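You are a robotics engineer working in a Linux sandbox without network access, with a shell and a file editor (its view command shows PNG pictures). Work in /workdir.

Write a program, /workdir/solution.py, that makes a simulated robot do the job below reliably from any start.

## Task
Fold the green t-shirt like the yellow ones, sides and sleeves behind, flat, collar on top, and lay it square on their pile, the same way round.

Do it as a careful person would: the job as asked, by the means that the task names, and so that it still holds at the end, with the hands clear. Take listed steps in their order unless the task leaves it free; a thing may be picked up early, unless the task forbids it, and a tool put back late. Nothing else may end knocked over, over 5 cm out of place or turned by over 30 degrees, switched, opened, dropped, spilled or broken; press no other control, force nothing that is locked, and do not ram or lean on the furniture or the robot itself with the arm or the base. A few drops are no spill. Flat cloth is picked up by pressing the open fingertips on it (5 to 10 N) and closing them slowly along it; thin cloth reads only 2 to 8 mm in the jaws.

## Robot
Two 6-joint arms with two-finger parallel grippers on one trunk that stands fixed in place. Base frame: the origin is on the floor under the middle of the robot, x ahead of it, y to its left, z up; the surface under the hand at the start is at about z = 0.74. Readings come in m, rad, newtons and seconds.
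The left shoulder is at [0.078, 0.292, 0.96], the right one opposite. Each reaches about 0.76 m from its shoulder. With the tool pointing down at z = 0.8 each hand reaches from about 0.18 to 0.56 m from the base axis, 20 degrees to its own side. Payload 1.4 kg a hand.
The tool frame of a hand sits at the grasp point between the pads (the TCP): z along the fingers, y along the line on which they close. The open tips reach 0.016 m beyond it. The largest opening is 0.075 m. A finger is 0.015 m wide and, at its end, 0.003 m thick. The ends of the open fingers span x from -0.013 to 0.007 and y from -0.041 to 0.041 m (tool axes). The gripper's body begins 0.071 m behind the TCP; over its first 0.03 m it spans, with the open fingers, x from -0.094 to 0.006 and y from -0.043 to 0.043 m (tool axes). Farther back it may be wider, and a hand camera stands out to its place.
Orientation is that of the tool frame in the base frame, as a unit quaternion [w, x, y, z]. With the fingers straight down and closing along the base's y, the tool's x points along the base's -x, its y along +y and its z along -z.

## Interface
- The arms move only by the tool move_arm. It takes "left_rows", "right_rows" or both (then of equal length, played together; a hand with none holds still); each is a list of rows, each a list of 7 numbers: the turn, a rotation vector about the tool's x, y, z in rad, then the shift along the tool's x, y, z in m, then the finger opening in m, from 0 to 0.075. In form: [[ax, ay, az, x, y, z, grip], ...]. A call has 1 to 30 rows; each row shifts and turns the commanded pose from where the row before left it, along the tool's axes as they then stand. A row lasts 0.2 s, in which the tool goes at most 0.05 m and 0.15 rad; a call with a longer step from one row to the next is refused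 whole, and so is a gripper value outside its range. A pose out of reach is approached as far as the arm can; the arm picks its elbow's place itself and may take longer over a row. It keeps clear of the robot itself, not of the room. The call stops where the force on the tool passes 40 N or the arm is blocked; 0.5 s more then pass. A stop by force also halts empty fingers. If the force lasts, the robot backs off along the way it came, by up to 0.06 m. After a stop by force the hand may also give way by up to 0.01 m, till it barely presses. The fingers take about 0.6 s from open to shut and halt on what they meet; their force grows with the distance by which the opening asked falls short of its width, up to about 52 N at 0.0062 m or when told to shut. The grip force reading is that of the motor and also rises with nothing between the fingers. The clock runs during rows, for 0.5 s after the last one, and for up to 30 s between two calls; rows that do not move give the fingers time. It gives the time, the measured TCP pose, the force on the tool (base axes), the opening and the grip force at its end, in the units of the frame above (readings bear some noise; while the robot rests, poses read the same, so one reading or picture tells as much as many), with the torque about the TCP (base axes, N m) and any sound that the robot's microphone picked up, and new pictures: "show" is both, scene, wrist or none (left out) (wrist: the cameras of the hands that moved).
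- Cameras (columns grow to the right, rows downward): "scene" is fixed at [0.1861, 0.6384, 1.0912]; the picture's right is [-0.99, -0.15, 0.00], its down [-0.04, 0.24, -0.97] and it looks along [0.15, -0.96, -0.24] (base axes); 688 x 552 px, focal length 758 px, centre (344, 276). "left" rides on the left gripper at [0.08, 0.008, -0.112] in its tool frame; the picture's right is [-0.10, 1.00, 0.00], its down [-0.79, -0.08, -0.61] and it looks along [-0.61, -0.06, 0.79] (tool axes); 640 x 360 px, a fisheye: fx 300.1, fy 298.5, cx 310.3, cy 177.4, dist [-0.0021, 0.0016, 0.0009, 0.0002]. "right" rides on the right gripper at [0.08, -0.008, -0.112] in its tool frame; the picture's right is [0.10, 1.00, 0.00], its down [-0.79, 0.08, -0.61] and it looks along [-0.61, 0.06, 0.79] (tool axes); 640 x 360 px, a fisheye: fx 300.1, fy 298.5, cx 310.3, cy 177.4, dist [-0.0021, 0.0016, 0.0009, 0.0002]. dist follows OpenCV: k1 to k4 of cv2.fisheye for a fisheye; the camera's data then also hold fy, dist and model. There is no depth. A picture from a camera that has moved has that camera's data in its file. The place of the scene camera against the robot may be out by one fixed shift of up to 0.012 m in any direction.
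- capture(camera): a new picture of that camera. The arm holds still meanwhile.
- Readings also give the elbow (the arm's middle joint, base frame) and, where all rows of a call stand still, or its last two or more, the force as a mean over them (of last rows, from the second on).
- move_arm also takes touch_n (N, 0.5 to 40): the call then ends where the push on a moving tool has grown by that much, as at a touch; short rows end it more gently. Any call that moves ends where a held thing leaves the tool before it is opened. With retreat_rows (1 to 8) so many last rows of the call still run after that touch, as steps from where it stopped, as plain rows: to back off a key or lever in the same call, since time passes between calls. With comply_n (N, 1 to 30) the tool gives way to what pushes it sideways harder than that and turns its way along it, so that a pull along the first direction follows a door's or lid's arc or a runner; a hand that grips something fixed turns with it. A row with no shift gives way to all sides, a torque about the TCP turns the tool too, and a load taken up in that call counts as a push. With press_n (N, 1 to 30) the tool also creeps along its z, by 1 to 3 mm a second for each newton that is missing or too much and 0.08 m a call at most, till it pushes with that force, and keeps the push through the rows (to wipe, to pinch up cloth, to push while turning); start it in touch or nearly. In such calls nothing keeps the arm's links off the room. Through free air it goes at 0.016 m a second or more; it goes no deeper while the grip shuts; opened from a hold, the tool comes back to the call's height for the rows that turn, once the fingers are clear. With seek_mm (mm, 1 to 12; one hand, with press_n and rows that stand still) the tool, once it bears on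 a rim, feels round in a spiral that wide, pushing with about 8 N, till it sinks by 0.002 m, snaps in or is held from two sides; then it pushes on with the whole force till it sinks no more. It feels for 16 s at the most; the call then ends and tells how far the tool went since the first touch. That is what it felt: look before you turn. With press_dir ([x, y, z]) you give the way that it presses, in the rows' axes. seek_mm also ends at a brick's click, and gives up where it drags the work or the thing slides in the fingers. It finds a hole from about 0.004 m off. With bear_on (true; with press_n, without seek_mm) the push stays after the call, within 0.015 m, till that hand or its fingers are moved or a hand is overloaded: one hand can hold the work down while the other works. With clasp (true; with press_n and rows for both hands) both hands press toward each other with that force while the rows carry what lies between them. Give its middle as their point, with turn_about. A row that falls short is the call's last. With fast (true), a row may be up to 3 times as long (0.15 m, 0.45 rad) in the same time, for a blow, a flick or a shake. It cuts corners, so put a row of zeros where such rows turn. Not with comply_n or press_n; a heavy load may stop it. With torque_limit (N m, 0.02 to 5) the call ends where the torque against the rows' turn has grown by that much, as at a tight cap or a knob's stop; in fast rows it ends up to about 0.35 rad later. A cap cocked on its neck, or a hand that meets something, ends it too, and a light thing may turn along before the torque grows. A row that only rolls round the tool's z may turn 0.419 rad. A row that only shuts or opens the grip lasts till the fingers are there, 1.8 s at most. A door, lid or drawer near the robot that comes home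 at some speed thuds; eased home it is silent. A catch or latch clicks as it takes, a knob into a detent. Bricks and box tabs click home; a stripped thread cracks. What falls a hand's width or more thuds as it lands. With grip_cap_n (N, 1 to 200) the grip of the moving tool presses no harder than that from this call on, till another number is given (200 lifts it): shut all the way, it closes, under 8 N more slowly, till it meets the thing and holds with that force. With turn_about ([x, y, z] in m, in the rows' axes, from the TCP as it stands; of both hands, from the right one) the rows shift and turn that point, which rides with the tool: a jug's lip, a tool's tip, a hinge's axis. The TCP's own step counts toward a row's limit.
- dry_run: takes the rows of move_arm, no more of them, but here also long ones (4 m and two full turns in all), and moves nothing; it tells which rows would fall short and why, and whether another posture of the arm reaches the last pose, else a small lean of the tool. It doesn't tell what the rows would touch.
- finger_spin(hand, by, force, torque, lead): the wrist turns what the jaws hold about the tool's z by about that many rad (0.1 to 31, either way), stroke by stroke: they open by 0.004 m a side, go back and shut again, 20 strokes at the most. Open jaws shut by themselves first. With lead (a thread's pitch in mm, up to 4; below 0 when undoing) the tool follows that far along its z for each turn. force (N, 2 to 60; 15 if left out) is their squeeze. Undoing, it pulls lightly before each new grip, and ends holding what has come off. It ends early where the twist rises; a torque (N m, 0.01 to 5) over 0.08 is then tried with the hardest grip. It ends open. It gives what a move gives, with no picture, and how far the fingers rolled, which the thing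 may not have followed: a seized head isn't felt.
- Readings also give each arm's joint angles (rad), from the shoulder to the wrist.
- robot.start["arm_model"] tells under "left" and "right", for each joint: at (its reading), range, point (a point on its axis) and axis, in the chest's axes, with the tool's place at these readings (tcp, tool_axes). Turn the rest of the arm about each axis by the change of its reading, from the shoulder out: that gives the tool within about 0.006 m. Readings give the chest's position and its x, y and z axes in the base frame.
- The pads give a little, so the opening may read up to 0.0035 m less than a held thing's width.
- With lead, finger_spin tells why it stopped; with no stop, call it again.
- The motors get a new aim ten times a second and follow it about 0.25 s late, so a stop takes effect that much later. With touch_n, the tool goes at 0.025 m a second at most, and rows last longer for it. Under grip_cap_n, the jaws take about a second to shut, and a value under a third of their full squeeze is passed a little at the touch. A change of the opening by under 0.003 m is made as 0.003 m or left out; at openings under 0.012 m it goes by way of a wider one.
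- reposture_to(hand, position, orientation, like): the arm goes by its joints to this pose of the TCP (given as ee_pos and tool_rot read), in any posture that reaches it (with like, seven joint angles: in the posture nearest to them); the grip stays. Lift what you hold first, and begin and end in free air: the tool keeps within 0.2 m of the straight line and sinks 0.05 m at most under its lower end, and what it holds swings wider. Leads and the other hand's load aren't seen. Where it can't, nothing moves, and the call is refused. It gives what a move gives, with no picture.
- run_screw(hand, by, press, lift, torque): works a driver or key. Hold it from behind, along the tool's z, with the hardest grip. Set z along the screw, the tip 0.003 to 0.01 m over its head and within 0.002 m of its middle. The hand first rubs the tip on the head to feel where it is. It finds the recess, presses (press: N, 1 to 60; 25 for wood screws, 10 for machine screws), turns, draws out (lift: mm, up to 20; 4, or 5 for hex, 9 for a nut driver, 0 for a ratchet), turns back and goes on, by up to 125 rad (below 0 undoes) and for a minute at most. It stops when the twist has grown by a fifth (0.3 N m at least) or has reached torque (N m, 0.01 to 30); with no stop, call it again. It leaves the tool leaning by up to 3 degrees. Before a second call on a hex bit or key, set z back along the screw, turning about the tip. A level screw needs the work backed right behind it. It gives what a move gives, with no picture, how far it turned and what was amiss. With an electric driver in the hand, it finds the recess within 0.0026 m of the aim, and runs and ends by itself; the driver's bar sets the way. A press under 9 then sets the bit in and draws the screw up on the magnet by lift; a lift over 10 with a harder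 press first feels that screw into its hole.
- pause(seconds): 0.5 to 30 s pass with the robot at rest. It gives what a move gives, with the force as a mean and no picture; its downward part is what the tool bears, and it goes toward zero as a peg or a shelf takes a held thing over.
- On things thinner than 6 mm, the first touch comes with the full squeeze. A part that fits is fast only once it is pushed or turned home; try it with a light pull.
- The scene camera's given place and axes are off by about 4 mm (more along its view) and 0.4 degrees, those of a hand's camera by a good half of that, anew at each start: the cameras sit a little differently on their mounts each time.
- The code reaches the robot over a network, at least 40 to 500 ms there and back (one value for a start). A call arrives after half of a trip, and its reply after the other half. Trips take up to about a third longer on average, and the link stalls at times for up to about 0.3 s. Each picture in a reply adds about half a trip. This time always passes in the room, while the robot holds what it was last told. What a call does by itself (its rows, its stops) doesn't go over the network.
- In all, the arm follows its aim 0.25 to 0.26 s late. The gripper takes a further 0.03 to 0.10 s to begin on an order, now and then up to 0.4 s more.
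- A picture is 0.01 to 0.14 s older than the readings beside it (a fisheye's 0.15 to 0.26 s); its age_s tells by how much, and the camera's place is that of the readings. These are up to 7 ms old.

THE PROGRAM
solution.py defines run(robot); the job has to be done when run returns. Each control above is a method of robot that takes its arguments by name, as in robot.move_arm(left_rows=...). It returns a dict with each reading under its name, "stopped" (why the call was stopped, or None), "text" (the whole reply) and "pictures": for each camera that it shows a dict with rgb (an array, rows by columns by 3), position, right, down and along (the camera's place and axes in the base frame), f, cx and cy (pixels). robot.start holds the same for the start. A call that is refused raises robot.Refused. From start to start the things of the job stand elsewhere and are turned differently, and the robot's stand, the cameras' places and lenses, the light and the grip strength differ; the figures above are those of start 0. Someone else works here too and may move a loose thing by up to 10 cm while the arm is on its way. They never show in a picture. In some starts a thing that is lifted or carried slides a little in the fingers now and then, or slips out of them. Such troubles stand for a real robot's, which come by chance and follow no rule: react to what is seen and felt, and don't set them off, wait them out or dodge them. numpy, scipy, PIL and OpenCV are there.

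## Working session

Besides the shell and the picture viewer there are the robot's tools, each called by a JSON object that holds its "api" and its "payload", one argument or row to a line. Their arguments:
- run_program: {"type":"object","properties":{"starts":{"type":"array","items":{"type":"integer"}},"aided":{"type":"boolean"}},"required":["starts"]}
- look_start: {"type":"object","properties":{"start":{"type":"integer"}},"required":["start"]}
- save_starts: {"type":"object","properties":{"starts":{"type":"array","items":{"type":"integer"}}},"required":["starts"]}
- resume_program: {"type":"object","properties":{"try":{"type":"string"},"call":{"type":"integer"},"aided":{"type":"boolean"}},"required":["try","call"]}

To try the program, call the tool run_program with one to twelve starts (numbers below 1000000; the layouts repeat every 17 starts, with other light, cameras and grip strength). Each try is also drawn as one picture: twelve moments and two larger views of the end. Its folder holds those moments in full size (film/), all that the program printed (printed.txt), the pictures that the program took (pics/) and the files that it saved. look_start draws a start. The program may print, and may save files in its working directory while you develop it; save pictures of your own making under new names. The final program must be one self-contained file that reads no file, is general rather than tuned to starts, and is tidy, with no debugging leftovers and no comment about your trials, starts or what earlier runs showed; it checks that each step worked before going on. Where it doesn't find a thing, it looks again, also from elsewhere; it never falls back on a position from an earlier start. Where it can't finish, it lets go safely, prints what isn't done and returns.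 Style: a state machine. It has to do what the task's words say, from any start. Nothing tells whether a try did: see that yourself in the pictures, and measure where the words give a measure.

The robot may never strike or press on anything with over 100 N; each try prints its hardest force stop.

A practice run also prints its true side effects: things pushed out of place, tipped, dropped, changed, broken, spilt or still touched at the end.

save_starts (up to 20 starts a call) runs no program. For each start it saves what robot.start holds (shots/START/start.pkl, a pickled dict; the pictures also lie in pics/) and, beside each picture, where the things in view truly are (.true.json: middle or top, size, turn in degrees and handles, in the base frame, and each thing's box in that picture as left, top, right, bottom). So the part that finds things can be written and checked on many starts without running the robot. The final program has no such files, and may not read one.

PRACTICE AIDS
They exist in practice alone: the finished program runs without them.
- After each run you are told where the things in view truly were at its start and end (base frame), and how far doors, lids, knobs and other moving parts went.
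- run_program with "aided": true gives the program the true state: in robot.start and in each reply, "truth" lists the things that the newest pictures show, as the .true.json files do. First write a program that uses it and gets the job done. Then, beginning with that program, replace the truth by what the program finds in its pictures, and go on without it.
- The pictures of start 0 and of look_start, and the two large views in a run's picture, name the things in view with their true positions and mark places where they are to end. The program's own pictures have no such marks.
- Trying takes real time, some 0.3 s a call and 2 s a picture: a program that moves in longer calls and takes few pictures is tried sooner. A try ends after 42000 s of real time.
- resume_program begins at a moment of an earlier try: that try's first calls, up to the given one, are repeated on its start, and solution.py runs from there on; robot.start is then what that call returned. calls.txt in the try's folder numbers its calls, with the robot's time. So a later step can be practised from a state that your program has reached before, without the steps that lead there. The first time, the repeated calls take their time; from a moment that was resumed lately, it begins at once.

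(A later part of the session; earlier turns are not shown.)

```bash
cd /workdir && cat src/c_hands.py src/d_job.py
```

```text
# ------------------------------------------------------------------ handling cloth

OPEN = 0.075
# Degrees of heading, tilt and lean that are cheap to give: none, with both fingertips on the table, in the air.
FIXED, LEVEL, LOOSE = [0.1, 0.1, 0.1], [12, 1.2, 15], [22, 17, 25]


def mirrored(pose, hand):
    """A pose given for the left hand, for either hand."""
    return np.array(pose, float) * [1, SIDE[hand], 1, SIDE[hand], SIDE[hand], 1]


PARKED = {hand: mirrored([0.36, 0.33, 0.93, 0, 0, 0], hand) for hand in HANDS}


def arc(first, last, height, count=11):
    """A path that rises steeply from one pose and sinks steeply to another."""
    time = np.linspace(0, 1, count)
    share = 0.5 * time + 0.25 * (1 - np.cos(np.pi * time))
    path = first + np.outer(share, last - first)
    path[:, 2] += height * (1 - abs(2 * share - 1) ** 1.4) ** (1 / 1.4)
    return path


def tow_path(first, last, foot, count=24):
    """Places and headings that take a towed corner from one spot to another; the cloth follows like a trailer."""
    drawbar, reach, sharpest = 0.16, 0.61, 50

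    def drive(x):
        steering, step = np.radians(blend(x[1:, None], count)[:, 0]), x[0] / count
        headings = np.radians(first.heading) + np.r_[0, np.cumsum(np.sin(steering) * step / drawbar)]
        courses = (headings[1:] + headings[:-1]) / 2 + steering
        steps = step * np.c_[np.cos(courses), np.sin(courses)]
        return first.origin + np.vstack([[0, 0], np.cumsum(steps, 0)]), np.degrees(headings)

    def residuals(x):
        places, headings = drive(x)
        too_far = np.maximum(np.linalg.norm(places - foot, axis=1) - reach, 0)
        return np.r_[(places[-1] - last.origin) / 0.0005, headings[-1] - last.heading, too_far / 0.01, x[0] / 0.2,
                     x[1:] / 40, np.maximum(abs(x[1:]) - sharpest, 0) / 5, np.diff(x[1:]) / 25]

    steering = np.clip((last.heading - first.heading) / 4, -45, 45)
    guess = np.r_[np.linalg.norm(last.origin - first.origin) * (1 + abs(steering) / 120), [steering] * 5]
    return drive(least_squares(residuals, guess, x_scale=[0.1] + [20] * 5).x)


class Hands(Body):
    """Looks, presses, pinches, carries and lets go."""

    def go(self, goals, grip=None):
        for _ in range(2):
            if self.travel(goals, grip):
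                return
        idle = {hand: PARKED[hand] for hand in HANDS}
        if not (self.travel(idle, grip) and self.travel(goals, grip)):
            raise Failed("an arm found no free way")

    def views(self, hands):
        self.call({hand: [[0.0] * 6 + [self.arms[hand].grip]] for hand in hands}, show="wrist")
        return [View(self, hand, self.reply["pictures"][hand]) for hand in hands]

    def look(self, poses):
        paths, _ = self.plan({hand: np.array([pose], float) for hand, pose in poses.items()}, [[15, 10, 8]])
        self.go({hand: path[0] for hand, path in paths.items()}, OPEN)
        return self.views(poses)

    def here(self, hand, heading=0):
        """The hand's place as measured and its angles as told, with the heading nearest to the given one."""
        arm = self.arms[hand]
        pose = np.r_[self.pose(hand)[:3], to_pose(*arm.as_true(arm.place, arm.frame))[3:]]
        pose[3] = heading + wrapped(pose[3] - heading)
        return pose

    def rise(self, hands, by=0.04):
        self.follow({hand: raised(self.here(hand), by) for hand in hands})

    def press(self, poses, level, force):
        """Set the open fingertips down on cloth that is expected at this level."""
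        paths = {}
        for hand, pose in poses.items():
            fingers = to_frames(pose)[1][0, :, 2]
            tips = np.r_[pose[:2], level + 0.01 * abs(np.sin(np.radians(pose[5])))] - 0.004 * fingers
            paths[hand] = np.array([np.r_[tips + 0.015 * UP, pose[3:]], np.r_[tips, pose[3:]]])
        if not self.follow(paths, step=0.014):
            self.rise(poses)
            raise Failed("a hand did not get down to the cloth")
        for rows in (5, 3, 3):
            self.call({hand: [[0.0] * 6 + [self.arms[hand].grip]] * rows for hand in paths}, press_n=force)
            paths = [hand for hand in paths if self.reply[hand + "_wrist_force"][2] < 0.4 * force]
            if not paths:
                break

    def slide(self, paths, level, force, opening):
        """Press on the cloth and push it along the paths."""
        self.go({hand: np.r_[path[0, :2], level + 0.045, path[0, 3:]] for hand, path in paths.items()}, opening)
        self.press({hand: path[0] for hand, path in paths.items()}, level, force)
        for hand, path in paths.items():
            path[:, 2] = self.pose(hand)[2] - 0.003
        self.follow({hand: path[1:] for hand, path in paths.items()}, step=0.014, press_n=force)
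        self.rise(paths)

    def pinch(self, paths, edges, opening, level=CLOTH):
        """Pinch the cloth's rim where the paths begin, and return the paths from where it is held.

        edges are the spots on the rim there, with u outward. A hand that misses takes a deeper bite."""
        paths = {hand: path.copy() for hand, path in paths.items()}
        edges, empty = dict(edges), list(paths)
        self.go({hand: np.r_[path[0, :2], level + 0.04, path[0, 3:]] for hand, path in paths.items()}, opening)
        for deeper in (0, 0.004, 0.009):
            for view in self.views(empty):
                hand = view.hand
                seen = onto_rim(rim_points([view], level), edges[hand], 0.012, 0.03)
                if seen is None:
                    raise Failed("the cloth's edge is not where it was")
                paths[hand][:, :2] += seen.origin - edges[hand].origin
                edges[hand] = seen
            outward = {hand: np.r_[edges[hand].axes[:, 0], 0, 0, 0, 0] for hand in empty}
            self.press({hand: paths[hand][0] - deeper * outward[hand] for hand in empty}, level, 7)
            self.still(empty, [0.0])
            for hand in filter(self.holds, empty):
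                paths[hand] += np.outer(np.linspace(-deeper, 2.5 * deeper, len(paths[hand])), outward[hand])
            empty = [hand for hand in empty if not self.holds(hand)]
            if not empty:
                return paths
            opening = min(opening + 0.008, OPEN)
            self.rise(empty)
            self.still(empty, [opening])
        raise Failed("the fingers got no hold of the cloth")

    def carry(self, paths, step=0.025):
        """Follow the paths with cloth in the hands. Returns whether it arrived in all of them."""
        return self.follow({hand: path[1:] for hand, path in paths.items()}, step=step) and all(map(self.holds, paths))

    def release(self, wipes, opening=0.02):
        """Open the fingers a little and draw them off by the wipes, which lays the pinched rim down flat."""
        self.still(wipes, [opening])
        wishes = {}
        for hand, wipe in wipes.items():
            clear = self.here(hand) + np.r_[wipe, 0, 0, 0]
            wishes[hand] = np.array([self.here(hand), clear, raised(clear, 0.03)])
        paths, _ = self.plan(wishes, [FIXED, [15, 15, 15], LOOSE])
        if not self.follow({hand: path[1:] for hand, path in paths.items()}, step=0.025):
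            for hand in wipes:
                self.rise([hand])

    def let_go(self):
        """Open both hands gently and lift those that are down at the cloth."""
        for hand in HANDS:
            if self.arms[hand].grip < 0.02:
                self.still([hand], [0.025])
            if self.pose(hand)[2] < TABLE + 0.08:
                self.rise([hand], 0.06)


# ------------------------------------------------------------------ the job

HALF_WIDTH = 0.087      # of the shirt with its sides folded in
LENGTH = 0.396          # from the hem to the collar's tips
ROLL = TABLE + 0.008    # level of the rim where the cloth is folded
PILE_TOP = TABLE + Pile.height


class Job:
    """The state machine. Each state does one step, checks it, and returns the next state."""

    apex, hold_v, splay, bite, bite_opening = 0.125, 0.075, 30, 0.011, 0.034
    tow_inside, tow_opening, tow_height = 0.016, 0.052, 0.028

    def __init__(self, robot):
        self.hands = Hands(robot)
        self.seen = [View(self.hands, hand, robot.start["pictures"][hand]) for hand in HANDS]
        self.shirt = self.neck = self.pack = self.pile = None
        self.spread = ["right", "left"]     # the sides that are not folded in yet
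        self.visits = {}

    def run(self):
        # For each state: how often it may be entered, and where to go on when it fails.
        rules = {self.survey: (3, self.survey),
                 self.check_shirt: (12, self.check_shirt),
                 self.centre: (3, self.check_shirt),
                 self.fold_side: (5, self.check_shirt),
                 self.check_strip: (10, self.check_strip),
                 self.tuck: (4, self.check_strip),
                 self.fold_half: (4, self.check_strip),
                 self.check_pack: (10, self.check_pack),
                 self.tow: (4, self.check_pack),
                 self.check_pile: (10, self.check_pack),
                 self.nudge: (4, self.check_pile)}
        state, trouble = self.survey, None
        while state is not None:
            most, fallback = rules[state]
            self.visits[state] = self.visits.get(state, 0) + 1
            if self.visits[state] > most:
                print(f"Not done: gave up at the step '{state.__name__}' ({trouble or 'its result was not right'}).")
                break
            try:
                state = state()
            except Failed as error:
                print(f"{state.__name__}: {error}")
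                state, trouble = fallback, error
                self.hands.let_go()
        self.hands.travel(PARKED, OPEN)

    def tried(self, state):
        return self.visits.get(state, 0)

    # Looking

    def look_over(self, place):
        """Both hands look down on the table round this place."""
        shift = np.r_[np.clip(place - np.array([0.43, 0]), [-0.08, -0.05], [0.04, 0.05]), 0, 0, 0, 0]
        self.seen = self.hands.look({hand: mirrored([0.43, 0.15, 0.97, -78, 10, 0], hand) + shift for hand in HANDS})
        return self.seen

    def look_round(self, place):
        """The right hand looks down on this place from two opposite sides."""
        out = Spot(*place, bearing(place - self.hands.arms["right"].foot))
        return [self.hands.look({"right": out.pose(-0.05, -side * 0.03, 0.28, 85 * side, -12 * side, -10)})[0]
                for side in (1, -1)]

    def set_pile(self, views):
        spot = find_folded(views, "yellow", PILE_TOP - 0.01)
        if spot is None:
            raise Failed("the pile is not in sight")
        self.pile = self.hands.pile = Pile(*spot.origin, spot.heading)

    # States

    def survey(self):
        """Find the shirt and the pile; each new try looks from elsewhere."""
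        aside = [(0, 0), (0.07, 0.08), (-0.04, -0.08)][self.tried(self.survey) - 1]
        views = self.seen + self.hands.look({"left": [0.37 + aside[0], 0.06 + aside[1], 0.96, -10, 0, 0],
                                             "right": [0.33 + aside[0], -0.40 + aside[1], 1.0, -5, 0, 0]})
        rough, score = search(views, "yellow", PILE_TOP - 0.01, FOLDED)
        if score < 0.2:
            raise Failed("the pile is not in sight")
        pile_views = self.look_round(rough.origin)
        self.shirt = find_shirt(views + self.look_over(np.add([0.43, 0], aside)))
        if self.shirt is None:
            raise Failed("the green shirt is not in sight")
        self.set_pile(pile_views)
        return self.next_for_shirt()

    def outline(self):
        """The shirt's outline with the sides folded so far."""
        low, high = (SIDE[side] * (1 if side in self.spread else HALF_WIDTH) for side in ("right", "left"))
        return np.clip(SHIRT, [-1, low], [1, high])

    def work_spot(self):
        """Where both hands reach all of the shirt and it is clear of the pile."""
        spots = [Spot(0.248, y, 0) for y in np.arange(0, 0.09, 0.01)]
        rim = blend(SHIRT, 60)
        return next((spot for spot in spots if self.pile.distance(np.c_[spot.world(rim), [TABLE] * 60]).min() > 0.022), spots[-1])

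    def next_for_shirt(self):
        if len(self.spread) == 2 and self.tried(self.centre) < 3:
            hem, collar = self.work_spot().local(self.shirt.world([[0, 0], [LENGTH, 0]]))
            slack = 1 + 0.3 * self.tried(self.centre)
            if max(abs(hem[0]) / 0.02, abs(hem[1]) / 0.03, abs(collar[1]) / 0.04) > slack:
                return self.centre
        return self.fold_side

    def locate(self):
        """Look again where the shirt lies."""
        views, outline = self.look_over(self.shirt.world([0.2, 0])), self.outline()
        rough, score = search(views, "green", CLOTH, outline, self.shirt.heading + np.arange(-30, 31, 3))
        spot = fit_part(rim_points(views, CLOTH), rough, outline, [0.2, 0], 0.3) if score > 0.4 else None
        if spot is None:
            raise Failed("the green shirt is not in sight")
        self.shirt = spot

    def check_shirt(self):
        self.locate()
        return self.next_for_shirt()

    def centre(self):
        """Slide the spread shirt to the work spot, pressing where it is drawn rather than pushed."""
        shirt, goal = self.shirt, self.work_spot()
        cloth = np.mgrid[0.02:0.38:0.04, -0.14:0.15:0.04].reshape(2, -1).T
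        moves = shirt.local(goal.world(cloth)) - cloth
        moves /= np.linalg.norm(moves, axis=1, keepdims=True) + 0.01

        def pushing(u):
            offsets = cloth - np.c_[0 * cloth[:, 0] + u, 0.115 * np.sign(cloth[:, 1])]
            return (np.linalg.norm(offsets, axis=1) + (offsets * moves).sum(1)).sum()

        choices = [{hand: blend([spot.pose(u, 0.115 * SIDE[hand], 0, -45 * SIDE[hand]) for spot in (shirt, goal)], 7)
                    for hand in HANDS} for u in sorted((0.05, 0.13, 0.22, 0.3), key=pushing)]
        self.hands.slide(self.hands.best_plan(choices, [[25, 1, 20]] * 2), CLOTH, 6, 0.045)
        self.shirt = goal
        return self.check_shirt

    def fold_side(self):
        """Fold one side onto the back: its own hand takes the cuff, the other one the hem's corner."""
        side = self.spread[0]
        k, other, points = SIDE[side], OTHER[side], rim_points(self.seen, CLOTH)
        sleeve = fit_part(points, self.shirt, SHIRT, [0.285, k * 0.21], 0.07) or self.shirt
        hem = fit_part(points, self.shirt, SHIRT, [0.02, k * 0.14], 0.07) or self.shirt
        edges = {side: sleeve.moved(0.283, k * 0.2275, k * 121), other: hem.moved(0.024, k * 0.1505, k * 90)}
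        cuff = arc(edges[side].pose(-0.007, 0, 0, -90 * k, 0, 5), self.shirt.pose(0.29, -k * 0.012, 0.02, -20 * k, 0, 10), 0.1)
        choices = [{side: cuff, other: arc(edges[other].pose(-0.007, 0, 0, (about - 90) * k),
                                           hem.pose(0.024, k * 0.056, 0.016, about * k, tilt * k), 0.035)}
                   for about, tilt in ((0, 15), (165, -15))]
        paths = self.hands.pinch(self.hands.best_plan(choices, [LEVEL, LOOSE, LOOSE]), edges, 0.028)
        self.spread.pop(0)
        self.lay_over({hand: paths[hand] for hand in (other, side)}, self.shirt.axes @ [0, -k])
        return self.check_shirt if self.spread else self.check_strip

    def lay_over(self, paths, onward):
        """Carry a flap over and let it go. If that is cut short, the hands that still hold finish one by one."""
        hands, wipe = self.hands, np.r_[0.03 * onward, 0.016]
        if hands.carry(paths):
            hands.release({hand: wipe for hand in paths})
            return
        for hand, path in sorted(paths.items(), key=lambda item: hands.holds(item[0])):
            if hands.holds(hand):
                done = np.linalg.norm(path[:-1, :3] - hands.pose(hand)[:3], axis=1).argmin()
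                rest = blend(np.vstack([hands.here(hand, path[done, 3]), path[done + 1:]]), len(path))
                hands.carry(hands.plan({hand: rest}, [FIXED, LOOSE, LOOSE])[0])
            hands.release({hand: wipe})
            hands.travel({hand: PARKED[hand]})

    def check_strip(self):
        """With both sides folded in, nothing may stand out sideways."""
        self.locate()
        self.neck = fit_part(rim_points(self.seen, CLOTH), self.shirt, SHIRT, [0.39, 0], 0.065) or self.shirt
        local = np.vstack([points[SIDE[view.hand] * points[:, 1] > 0] for view in self.seen
                           for points in [self.shirt.local(rim_points([view], ROLL))]])
        local = local[(abs(local - [0.2, 0]) < [0.24, 0.27]).all(1)]
        self.bulge = local[np.argsort(abs(local[:, 1]))[-3]]
        if abs(self.bulge[1]) > HALF_WIDTH + 0.028 and self.tried(self.tuck) < 4:
            return self.tuck
        return self.fold_half

    def tuck(self):
        """Fold in what still stands out."""
        u, v = self.bulge
        hand = "left" if v > 0 else "right"
        k, u = SIDE[hand], max(u, 0.028) if u < 0.2 else u - 0.012
        edge = self.shirt.moved(u, v, 90 * k)
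        edge = onto_rim(rim_points(self.seen, CLOTH), edge, 0.01, 0.04) or edge
        beyond = abs(self.shirt.local(edge.origin)[1]) - HALF_WIDTH
        path = arc(edge.pose(-0.007, 0, 0, -90 * k),
                   self.shirt.pose(u, k * min(HALF_WIDTH + 0.034 - beyond, 0.058), 0.018, 0, 15 * k), 0.65 * beyond)
        paths = self.hands.best_plan([{hand: path, OTHER[hand]: np.tile(PARKED[OTHER[hand]], (len(path), 1))}],
                                     [LEVEL, LOOSE, LOOSE])
        self.hands.go({OTHER[hand]: PARKED[OTHER[hand]]})
        self.lay_over(self.hands.pinch({hand: paths[hand]}, {hand: edge}, 0.028), -edge.axes[:, 0])
        return self.check_strip

    def fold_half(self):
        """Take the shoulders and lay them on the hem, which brings the front and the collar to the top."""
        hands = self.hands
        hem = onto_rim(rim_points(self.seen, CLOTH), self.shirt, 0.05, 0.04) or self.shirt
        edges = {hand: self.neck.moved(0.3854 - 0.418 * (self.hold_v - 0.064), k * self.hold_v, k * self.splay) for hand, k in SIDE.items()}
        wishes = {}
        for hand, k in SIDE.items():
            first = edges[hand].pose(-self.bite, 0, 0, -90 * k, 0, 20)
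            u, v = self.neck.local(edges[hand].world([-self.bite - self.bite_opening / 2, 0]))
            last = hem.pose(LENGTH - u - 0.008, self.neck.local(first[:2])[1], 0.03, -95 * k, 20 * k, 25)
            wishes[hand] = first + np.outer(blend([[0], [0.07], [0.26], [0.5], [0.77], [1]], 16), last - first)
            wishes[hand][:, 2] += self.apex * blend([0, 0.4, 0.76, 0.88, 0.52, 0], 16)
        paths = hands.pinch(hands.best_plan([wishes], [LEVEL, LOOSE, LOOSE]), edges, self.bite_opening, CLOTH + 0.001)
        if not hands.carry(paths, 0.028):
            done = np.linalg.norm(paths["right"][:, :3] - hands.pose("right")[:3], axis=1).argmin()
            if done < 12:
                hands.follow({hand: raised(path[done::-1], 0.008) for hand, path in paths.items()})
                hands.release({hand: np.r_[self.neck.axes @ [0.02, 0], 0.016] for hand in HANDS})
                raise Failed("the shoulders did not get over, and were laid back")
            hands.follow({hand: path[done:] for hand, path in paths.items()})
        hands.release({hand: np.r_[hem.axes @ [-0.032, 0.01 * k], 0.016] for hand, k in SIDE.items()}, 0.024)
        self.pack = hem.moved(0.09, 0, 180)
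        return self.check_pack

    def check_pack(self):
        """Look where the folded shirt and the pile are now."""
        self.hands.go({"left": PARKED["left"]})
        views = self.look_round(self.pile.origin)
        if not self.tried(self.tow):
            self.set_pile(views)
        self.seen = self.look_round(self.pack.origin)
        pack = find_folded(self.seen, "green", ROLL)
        if pack is None:
            raise Failed("the folded shirt is not in sight")
        self.pack = pack
        return self.check_pile if np.linalg.norm(self.pile.local(pack.origin)) < 0.07 else self.tow

    def tow(self):
        """Draw the folded shirt by a corner of its fold round in a curve and up onto the pile."""
        hands, pack, pile = self.hands, self.pack, self.pile
        diagonal = pack.moved(0, 0, -137)
        local = diagonal.local(rim_points(self.seen, ROLL))
        local = local[(abs(local) < [0.18, 0.04]).all(1)]
        corner = diagonal.moved(*np.median(local[local[:, 0] > np.percentile(local[:, 0], 97) - 0.008], axis=0))
        wish = corner.pose(-self.tow_inside, 0, 0, 75, 0, 8)
        hands.pinch(hands.best_plan([{"right": wish[None]}], [LEVEL]), {"right": corner}, self.tow_opening, ROLL)
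        start = hands.here("right")
        held = pack.local(start[:2])
        turning = wrapped(pile.heading - pack.heading + 90) - 90
        first = Spot(*start[:2], pack.heading + bearing(held))
        last = Spot(*pile.world(held), first.heading + turning).moved(0.008, 0)
        places, headings = tow_path(first, last, hands.arms["right"].foot)
        gone = np.r_[0, np.cumsum(np.linalg.norm(np.diff(places, axis=0), axis=1))]
        heights = np.interp(pile.distance(np.c_[places, 0 * gone + TABLE]), [0.03, 0.13], [pile.height + self.tow_height, 0.025])
        heights = np.minimum(heights, pile.height + 0.016 + 0.4 * (gone[-1] - gone))
        share = np.minimum(gone / 0.15, 1)
        wish = np.c_[places, TABLE + heights, start[3] + headings - headings[0] + 12 * share, 15 * share, 0 * gone + 8]
        wish[0] = start
        arrived = hands.carry(hands.plan({"right": wish}, [FIXED] + [[10, 20, 20]] * 4)[0], 0.022)
        done = np.linalg.norm(places - hands.pose("right")[:2], axis=1).argmin()
        towed = Spot(*places[done], headings[done])
        self.pack = towed.moved(-np.linalg.norm(held), 0, -bearing(held))
        hands.release({"right": np.r_[towed.axes @ [0.04, 0], 0.012]}, 0.035)
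        return self.check_pile if arrived else self.check_pack

    def check_pile(self):
        """The shirt has to lie square on the pile, the same way round."""
        self.seen = self.look_round(self.pile.origin)
        pack = find_folded(self.seen, "green", PILE_TOP + 0.005)
        if pack is None:
            raise Failed("the folded shirt is not on the pile")
        low, high = extents(self.seen, "green", PILE_TOP + 0.005, pack)
        self.pack = pack.moved(*(low + high) / 2)
        offset, askew = self.pile.local(self.pack.origin), wrapped(pack.heading - self.pile.heading)
        if abs(offset).max() > 0.008 or abs(askew) > 5:
            return self.nudge
        print(f"Done: the shirt lies on the pile, folded to {100 * (high - low)[1]:.0f} by {100 * (high - low)[0]:.0f} cm.")
        return None

    def nudge(self):
        """Press lightly on the shirt's middle and slide it square."""
        heading = wrapped(bearing(self.pile.origin - self.hands.arms["right"].foot) - self.pile.heading)
        heading = 90 * np.round(heading / 90)
        pack = Spot(*self.pack.origin, self.pile.heading + wrapped(self.pack.heading - self.pile.heading))
        path = blend([spot.pose(0, 0, self.pile.height, heading) for spot in (pack, self.pile)], 5)
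        self.hands.slide(self.hands.best_plan([{"right": path}], [[25, 0.5, 20]]), PILE_TOP + 0.006, 4, OPEN)
        return self.check_pile


def run(robot):
    Job(robot).run()
```

```bash
cd /workdir && cat build.sh dev/harness.py dev/e9.py dev/lib.py dev/top.py dev/tags.py
```

```text
#!/bin/bash
cd /workdir; if [ -z "$1" ]; then cat src/[a-d]_*.py > solution.py; else cat src/[a-d]_*.py dev/harness.py dev/$1.py > solution.py; fi

# ---------------------------------------------------------------- development harness
import os as _os, pickle as _pickle, time as _time, sys as _sys
np.set_printoptions(precision=3, suppress=True, linewidth=200)
_out = None
def say(*a):
    global _out
    if _out is None: _out = open('say.txt', 'w')
    _print(*a, file=_out, flush=True)
_print = print
def print(*a): _print(*a); say('PRINT', *a)
def start_no(): return int(_os.getcwd().split('start')[-1].split('_')[0])
def run_no(): return int(_os.getcwd().split('/')[-1].split('_')[0])
def truth(r, name):
    t = r.get('truth')
    if isinstance(t, dict): t = t.get('things')
    return [x for x in (t or []) if name in x['name']]
def mm(a): return str((np.asarray(a) * 1000).round().astype(int).tolist()).replace(' ', '')
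Spot.__repr__ = lambda s: f'<{s.origin[0]:.3f},{s.origin[1]:.3f},{s.heading:.1f}>'
JOB = [None]
def tag():
    f, names = _sys._getframe(1), []
    while f: names.append(f.f_code.co_name); f = f.f_back
    names = [n for n in names[::-1] if hasattr(Job, n) or hasattr(Hands, n)]
    names = [n for n in names if n not in ('run', 'call', 'play', 'follow', 'travel', 'look', 'locate', 'look_over', 'look_round', 'lay_over', '__init__')]
    names = [n for i, n in enumerate(names) if i == 0 or n != names[i - 1]]
    if names and JOB[0] and hasattr(JOB[0], names[0]): names[0] += str(JOB[0].tried(getattr(JOB[0], names[0])))
    return '.'.join(names)
class Spy:
    def __init__(s, robot):
        s.r = robot; s.start = robot.start; s.Refused = robot.Refused; s.log = []; s.t0 = _time.time(); s.body = None; s.last = robot.start; s.told = ''
        s.keep(robot.start, 'start')
    def keep(s, r, t=None):
        d = {k: v for k, v in r.items() if k != 'text'}; d['tag'] = t or tag(); d.setdefault('pictures', None)
        if s.body:
            d['error'] = {h: a.error.copy() for h, a in s.body.arms.items()}
            d['job'] = {k: [*v.origin.tolist(), v.heading] for k, v in vars(JOB[0]).items() if isinstance(v, Spot)}
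        s.log.append(d)
    def move_arm(s, **kw):
        t = tag(); j = JOB[0]
        told = f'  KNOW shirt {j.shirt} neck {j.neck} pack {j.pack} pile {j.pile} bulge {getattr(j,"bulge",None)}'
        if told != s.told: say(told); s.told = told
        if any(t.endswith(e) for e in PICTURES): kw.setdefault('show', 'both' if t.endswith('carry') else 'wrist')
        r = s.r.move_arm(**kw); s.last = r; s.keep(r, t)
        n = len(kw.get('left_rows') or kw['right_rows'])
        msg = f"{len(s.log)-1} {t} n={n} t={r['time']:.1f} rt={_time.time()-s.t0:.0f}"
        old = s.body.reply; s.body.reply = r
        for h in HANDS:
            if kw.get(h + '_rows'):
                p = s.body.pose(h); dp = s.body.reading(h)[0] - s.body.arms[h].place
                msg += f" | {h[0]} {mm(p*[1,1,1,.001,.001,.001])} d{mm(dp)} F{mm(np.array(r[h+'_wrist_force'])/1000)} w={r[h+'_gripper_width']*1000:.1f}/{r[h+'_grasp_force']:.0f}"
        s.body.reply = old
        say(msg)
        short = [k[:20] + ': ' + str(r[k]) for k in r if 'out of reach' in k]
        if r['stopped'] or short: say('  STOP', t, r['stopped'], short)
        g = truth(r, 'green')
        if g and r.get('pictures') and t.startswith('check'):
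            y = [y for y in truth(r, 'yellow') if y['centre'][2] > .76]; g = g[0]
            S = Spot(*y[0]['centre'][:2], y[0]['yaw'] + 90) if 'pile' in t and y else j.pack or j.shirt
            for key in ('own_corners', 'corners'):
                P = np.array(g[key] + [g['neck']]); say('  RES', t, S, g['top_z'], key[:3], mm(np.c_[S.local(P), P[:, 2] - TABLE]))
        if t.endswith('views') and t.startswith('check'): s.save()
        return r
    def capture(s, camera):
        r = s.r.capture(camera=camera); d = dict(s.last); d.update(r); s.keep(d); return r
    def __getattr__(s, k): return getattr(s.r, k)
    def save(s): _pickle.dump(s.log, open('log.pkl', 'wb'))
PICTURES = ['pinch.press', 'pinch.still', 'carry']
def run(robot):
    spy = Spy(robot); job = JOB[0] = Trial(spy); spy.body = job.hands
    try: job.run()
    finally: spy.save()
class Trial(Job):
    def __init__(s,robot):
        super().__init__(robot); v=start_no()//17%12
        s.apex=[.09,.125,.16][v%3]
        s.hold_v,s.splay,s.bite,s.bite_opening=[(.074,25,.011,.034),(.080,45,.012,.038),(.074,25,.018,.046),(.078,35,.013,.04)][v//3]
        s.tow_inside,s.tow_opening=[(.016,.052),(.012,.042)][v%2]
        h=s.hands; f=h.carry
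        def carry(paths,step=.025):
            n=len(next(iter(paths.values())))
            cuts={16:[0,6,10,15],25:[0,9,17,24]}.get(n,[0,n-1])
            return all(f({k:p[a:c+1] for k,p in paths.items()},step) for a,c in zip(cuts,cuts[1:]))
        h.carry=carry
import sys,glob,re,pickle,os
exec(open('/workdir/src/a_motion.py').read()); exec(open('/workdir/src/b_camera.py').read())
np.set_printoptions(precision=3,suppress=True,linewidth=170)
def runs(pre,starts='all'):
    R=sorted(glob.glob(f'/workdir/runs/{pre}_*'),key=no); return [r for r in R if (starts=='all' or str(no(r)) in starts.split(',')) and os.path.exists(r+'/log.pkl')]
def no(r): return int(re.findall(r'start(\d+)',r)[0])
def load(r):
    L=pickle.load(open(r+'/log.pkl','rb'))
    class R: start=L[0]
    return L,Body(R)
def view(b,d,h,err=None):
    b.reply=d
    if err is not None: b.arms[h].error=err[h]
    return View(b,h,d['pictures'][h])
def views(L,b,tag,hands=HANDS):
    out=[]
    for h in hands:
        c=[d for d in L if re.fullmatch(tag,d['tag']) and d['pictures'] and h in d['pictures']]
        if c: out.append(view(b,c[-1],h,L[-1]['error']))
    return out
def truth(r,name):
    t=r.get('truth')
    if isinstance(t,dict): t=t.get('things')
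    return [x for x in (t or []) if name in x['name']]
def shirt_truth(t):
    c=np.array(t['own_corners']+[t['neck']])[:,:2]
    M=np.array([[0,-.1507],[0,.1507],[.306,.2303],[.306,-.2303],[.385,0]])
    a=M-M.mean(0); b=c-c.mean(0); ang=np.arctan2((a[:,0]*b[:,1]-a[:,1]*b[:,0]).sum(),(a*b).sum())
    return Spot(*c.mean(0),np.degrees(ang)).moved(*-M.mean(0))
from lib import *
from PIL import Image
# usage: top.py cols run starts x0,x1,y0,y1,res tag[/z] ...   (merged top view of both hand cameras)
cols=int(sys.argv[1]); *box,res=map(float,sys.argv[4].split(',')); ims=[]
X,Y=np.meshgrid(np.arange(box[1],box[0],-res),np.arange(box[3],box[2],-res),indexing='ij')
for r in runs(sys.argv[2],sys.argv[3]):
    L,b=load(r)
    for a in sys.argv[5:]:
        tag,z=(a.split('/')+['0.748'])[:2]; P=np.stack([X,Y,X*0+float(z)],-1); im=np.zeros((*X.shape,3),np.uint8); best=np.full(X.shape,-9.)
        for v in views(L,b,tag):
            uv=v.pixels(P).astype(np.float32); rgb=v.picture['rgb']; i=cv2.remap(rgb,uv[...,0],uv[...,1],cv2.INTER_LINEAR)
            ok=cv2.erode(cv2.morphologyEx((v.masks["green"]|(rgb[...,0]>105)).astype(np.uint8),cv2.MORPH_CLOSE,np.ones((7,7))),np.ones((5,5)))
            sc=cv2.remap(ok,uv[...,0],uv[...,1],cv2.INTER_NEAREST)-np.linalg.norm(P-v.camera()[0],axis=-1); m=sc>best; im[m]=i[m]; best[m]=sc[m]
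        im=(255*(im/255)**0.75).astype(np.uint8); px=lambda x,y:(int((box[3]-y)/res),int((box[1]-x)/res))
        for x in np.arange(0.1,0.8,0.05):
            for y in np.arange(-0.7,0.5,0.05): cv2.circle(im,px(x,y),0,(0,0,255),-1)
        cv2.putText(im,f'{no(r)} {tag}',(2,12),0,0.42,(255,0,255),1); ims.append(im)
ims+=[ims[0]*0]*(-len(ims)%cols)
M=np.vstack([np.hstack(ims[i:i+cols]) for i in range(0,len(ims),cols)]); Image.fromarray(M).save('/workdir/dev/'+os.environ.get('O','v')+'.png'); print(M.shape)
import sys,glob,os,pickle,re
from PIL import Image,ImageDraw
# usage: tags.py cols height runprefix starts(comma|all) "tag/cam[/crop]" ...
cols=int(sys.argv[1]); H=int(sys.argv[2]); ims=[]
runs=sorted(glob.glob(f'/workdir/runs/{sys.argv[3]}_*'),key=lambda r:int(re.findall(r'start(\d+)',r)[0]))
if sys.argv[4]!='all': runs=[r for r in runs if re.findall(r'start(\d+)',r)[0] in sys.argv[4].split(',')]
for r in runs:
    L=pickle.load(open(r+'/log.pkl','rb'))
    for a in sys.argv[5:]:
        tag,cam,*crop=a.split('/'); idx=-1
        if '#' in tag: tag,idx=tag.split('#'); idx=int(idx)
        c=[d for d in L if re.fullmatch(tag,d['tag']) and d['pictures'] and cam in d['pictures']]
        im=Image.fromarray(c[idx]['pictures'][cam]['rgb']) if c and idx<len(c) else Image.new('RGB',(640,360))
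        if im.size==(688,552): im=im.crop((0,165,688,552)).resize((640,360))
        if crop: im=im.crop(tuple(map(int,crop[0].split(','))))
        im=im.resize((im.size[0]*H//im.size[1],H),Image.LANCZOS).point(lambda v:int(255*(v/255)**0.75))
        d=ImageDraw.Draw(im); t=re.findall(r'start(\d+)',r)[0]+' '+tag; d.rectangle((0,0,6*len(t)+4,11),fill='black'); d.text((2,0),t,fill='white'); ims.append(im)
rows=[ims[i:i+cols] for i in range(0,len(ims),cols)]
M=Image.new('RGB',(max(sum(i.size[0] for i in r) for r in rows),H*len(rows)))
for j,r in enumerate(rows):
    x=0
    for im in r: M.paste(im,(x,H*j)); x+=im.size[0]
M.save('/workdir/dev/'+os.environ.get('O','v')+'.png'); print(M.size)
```

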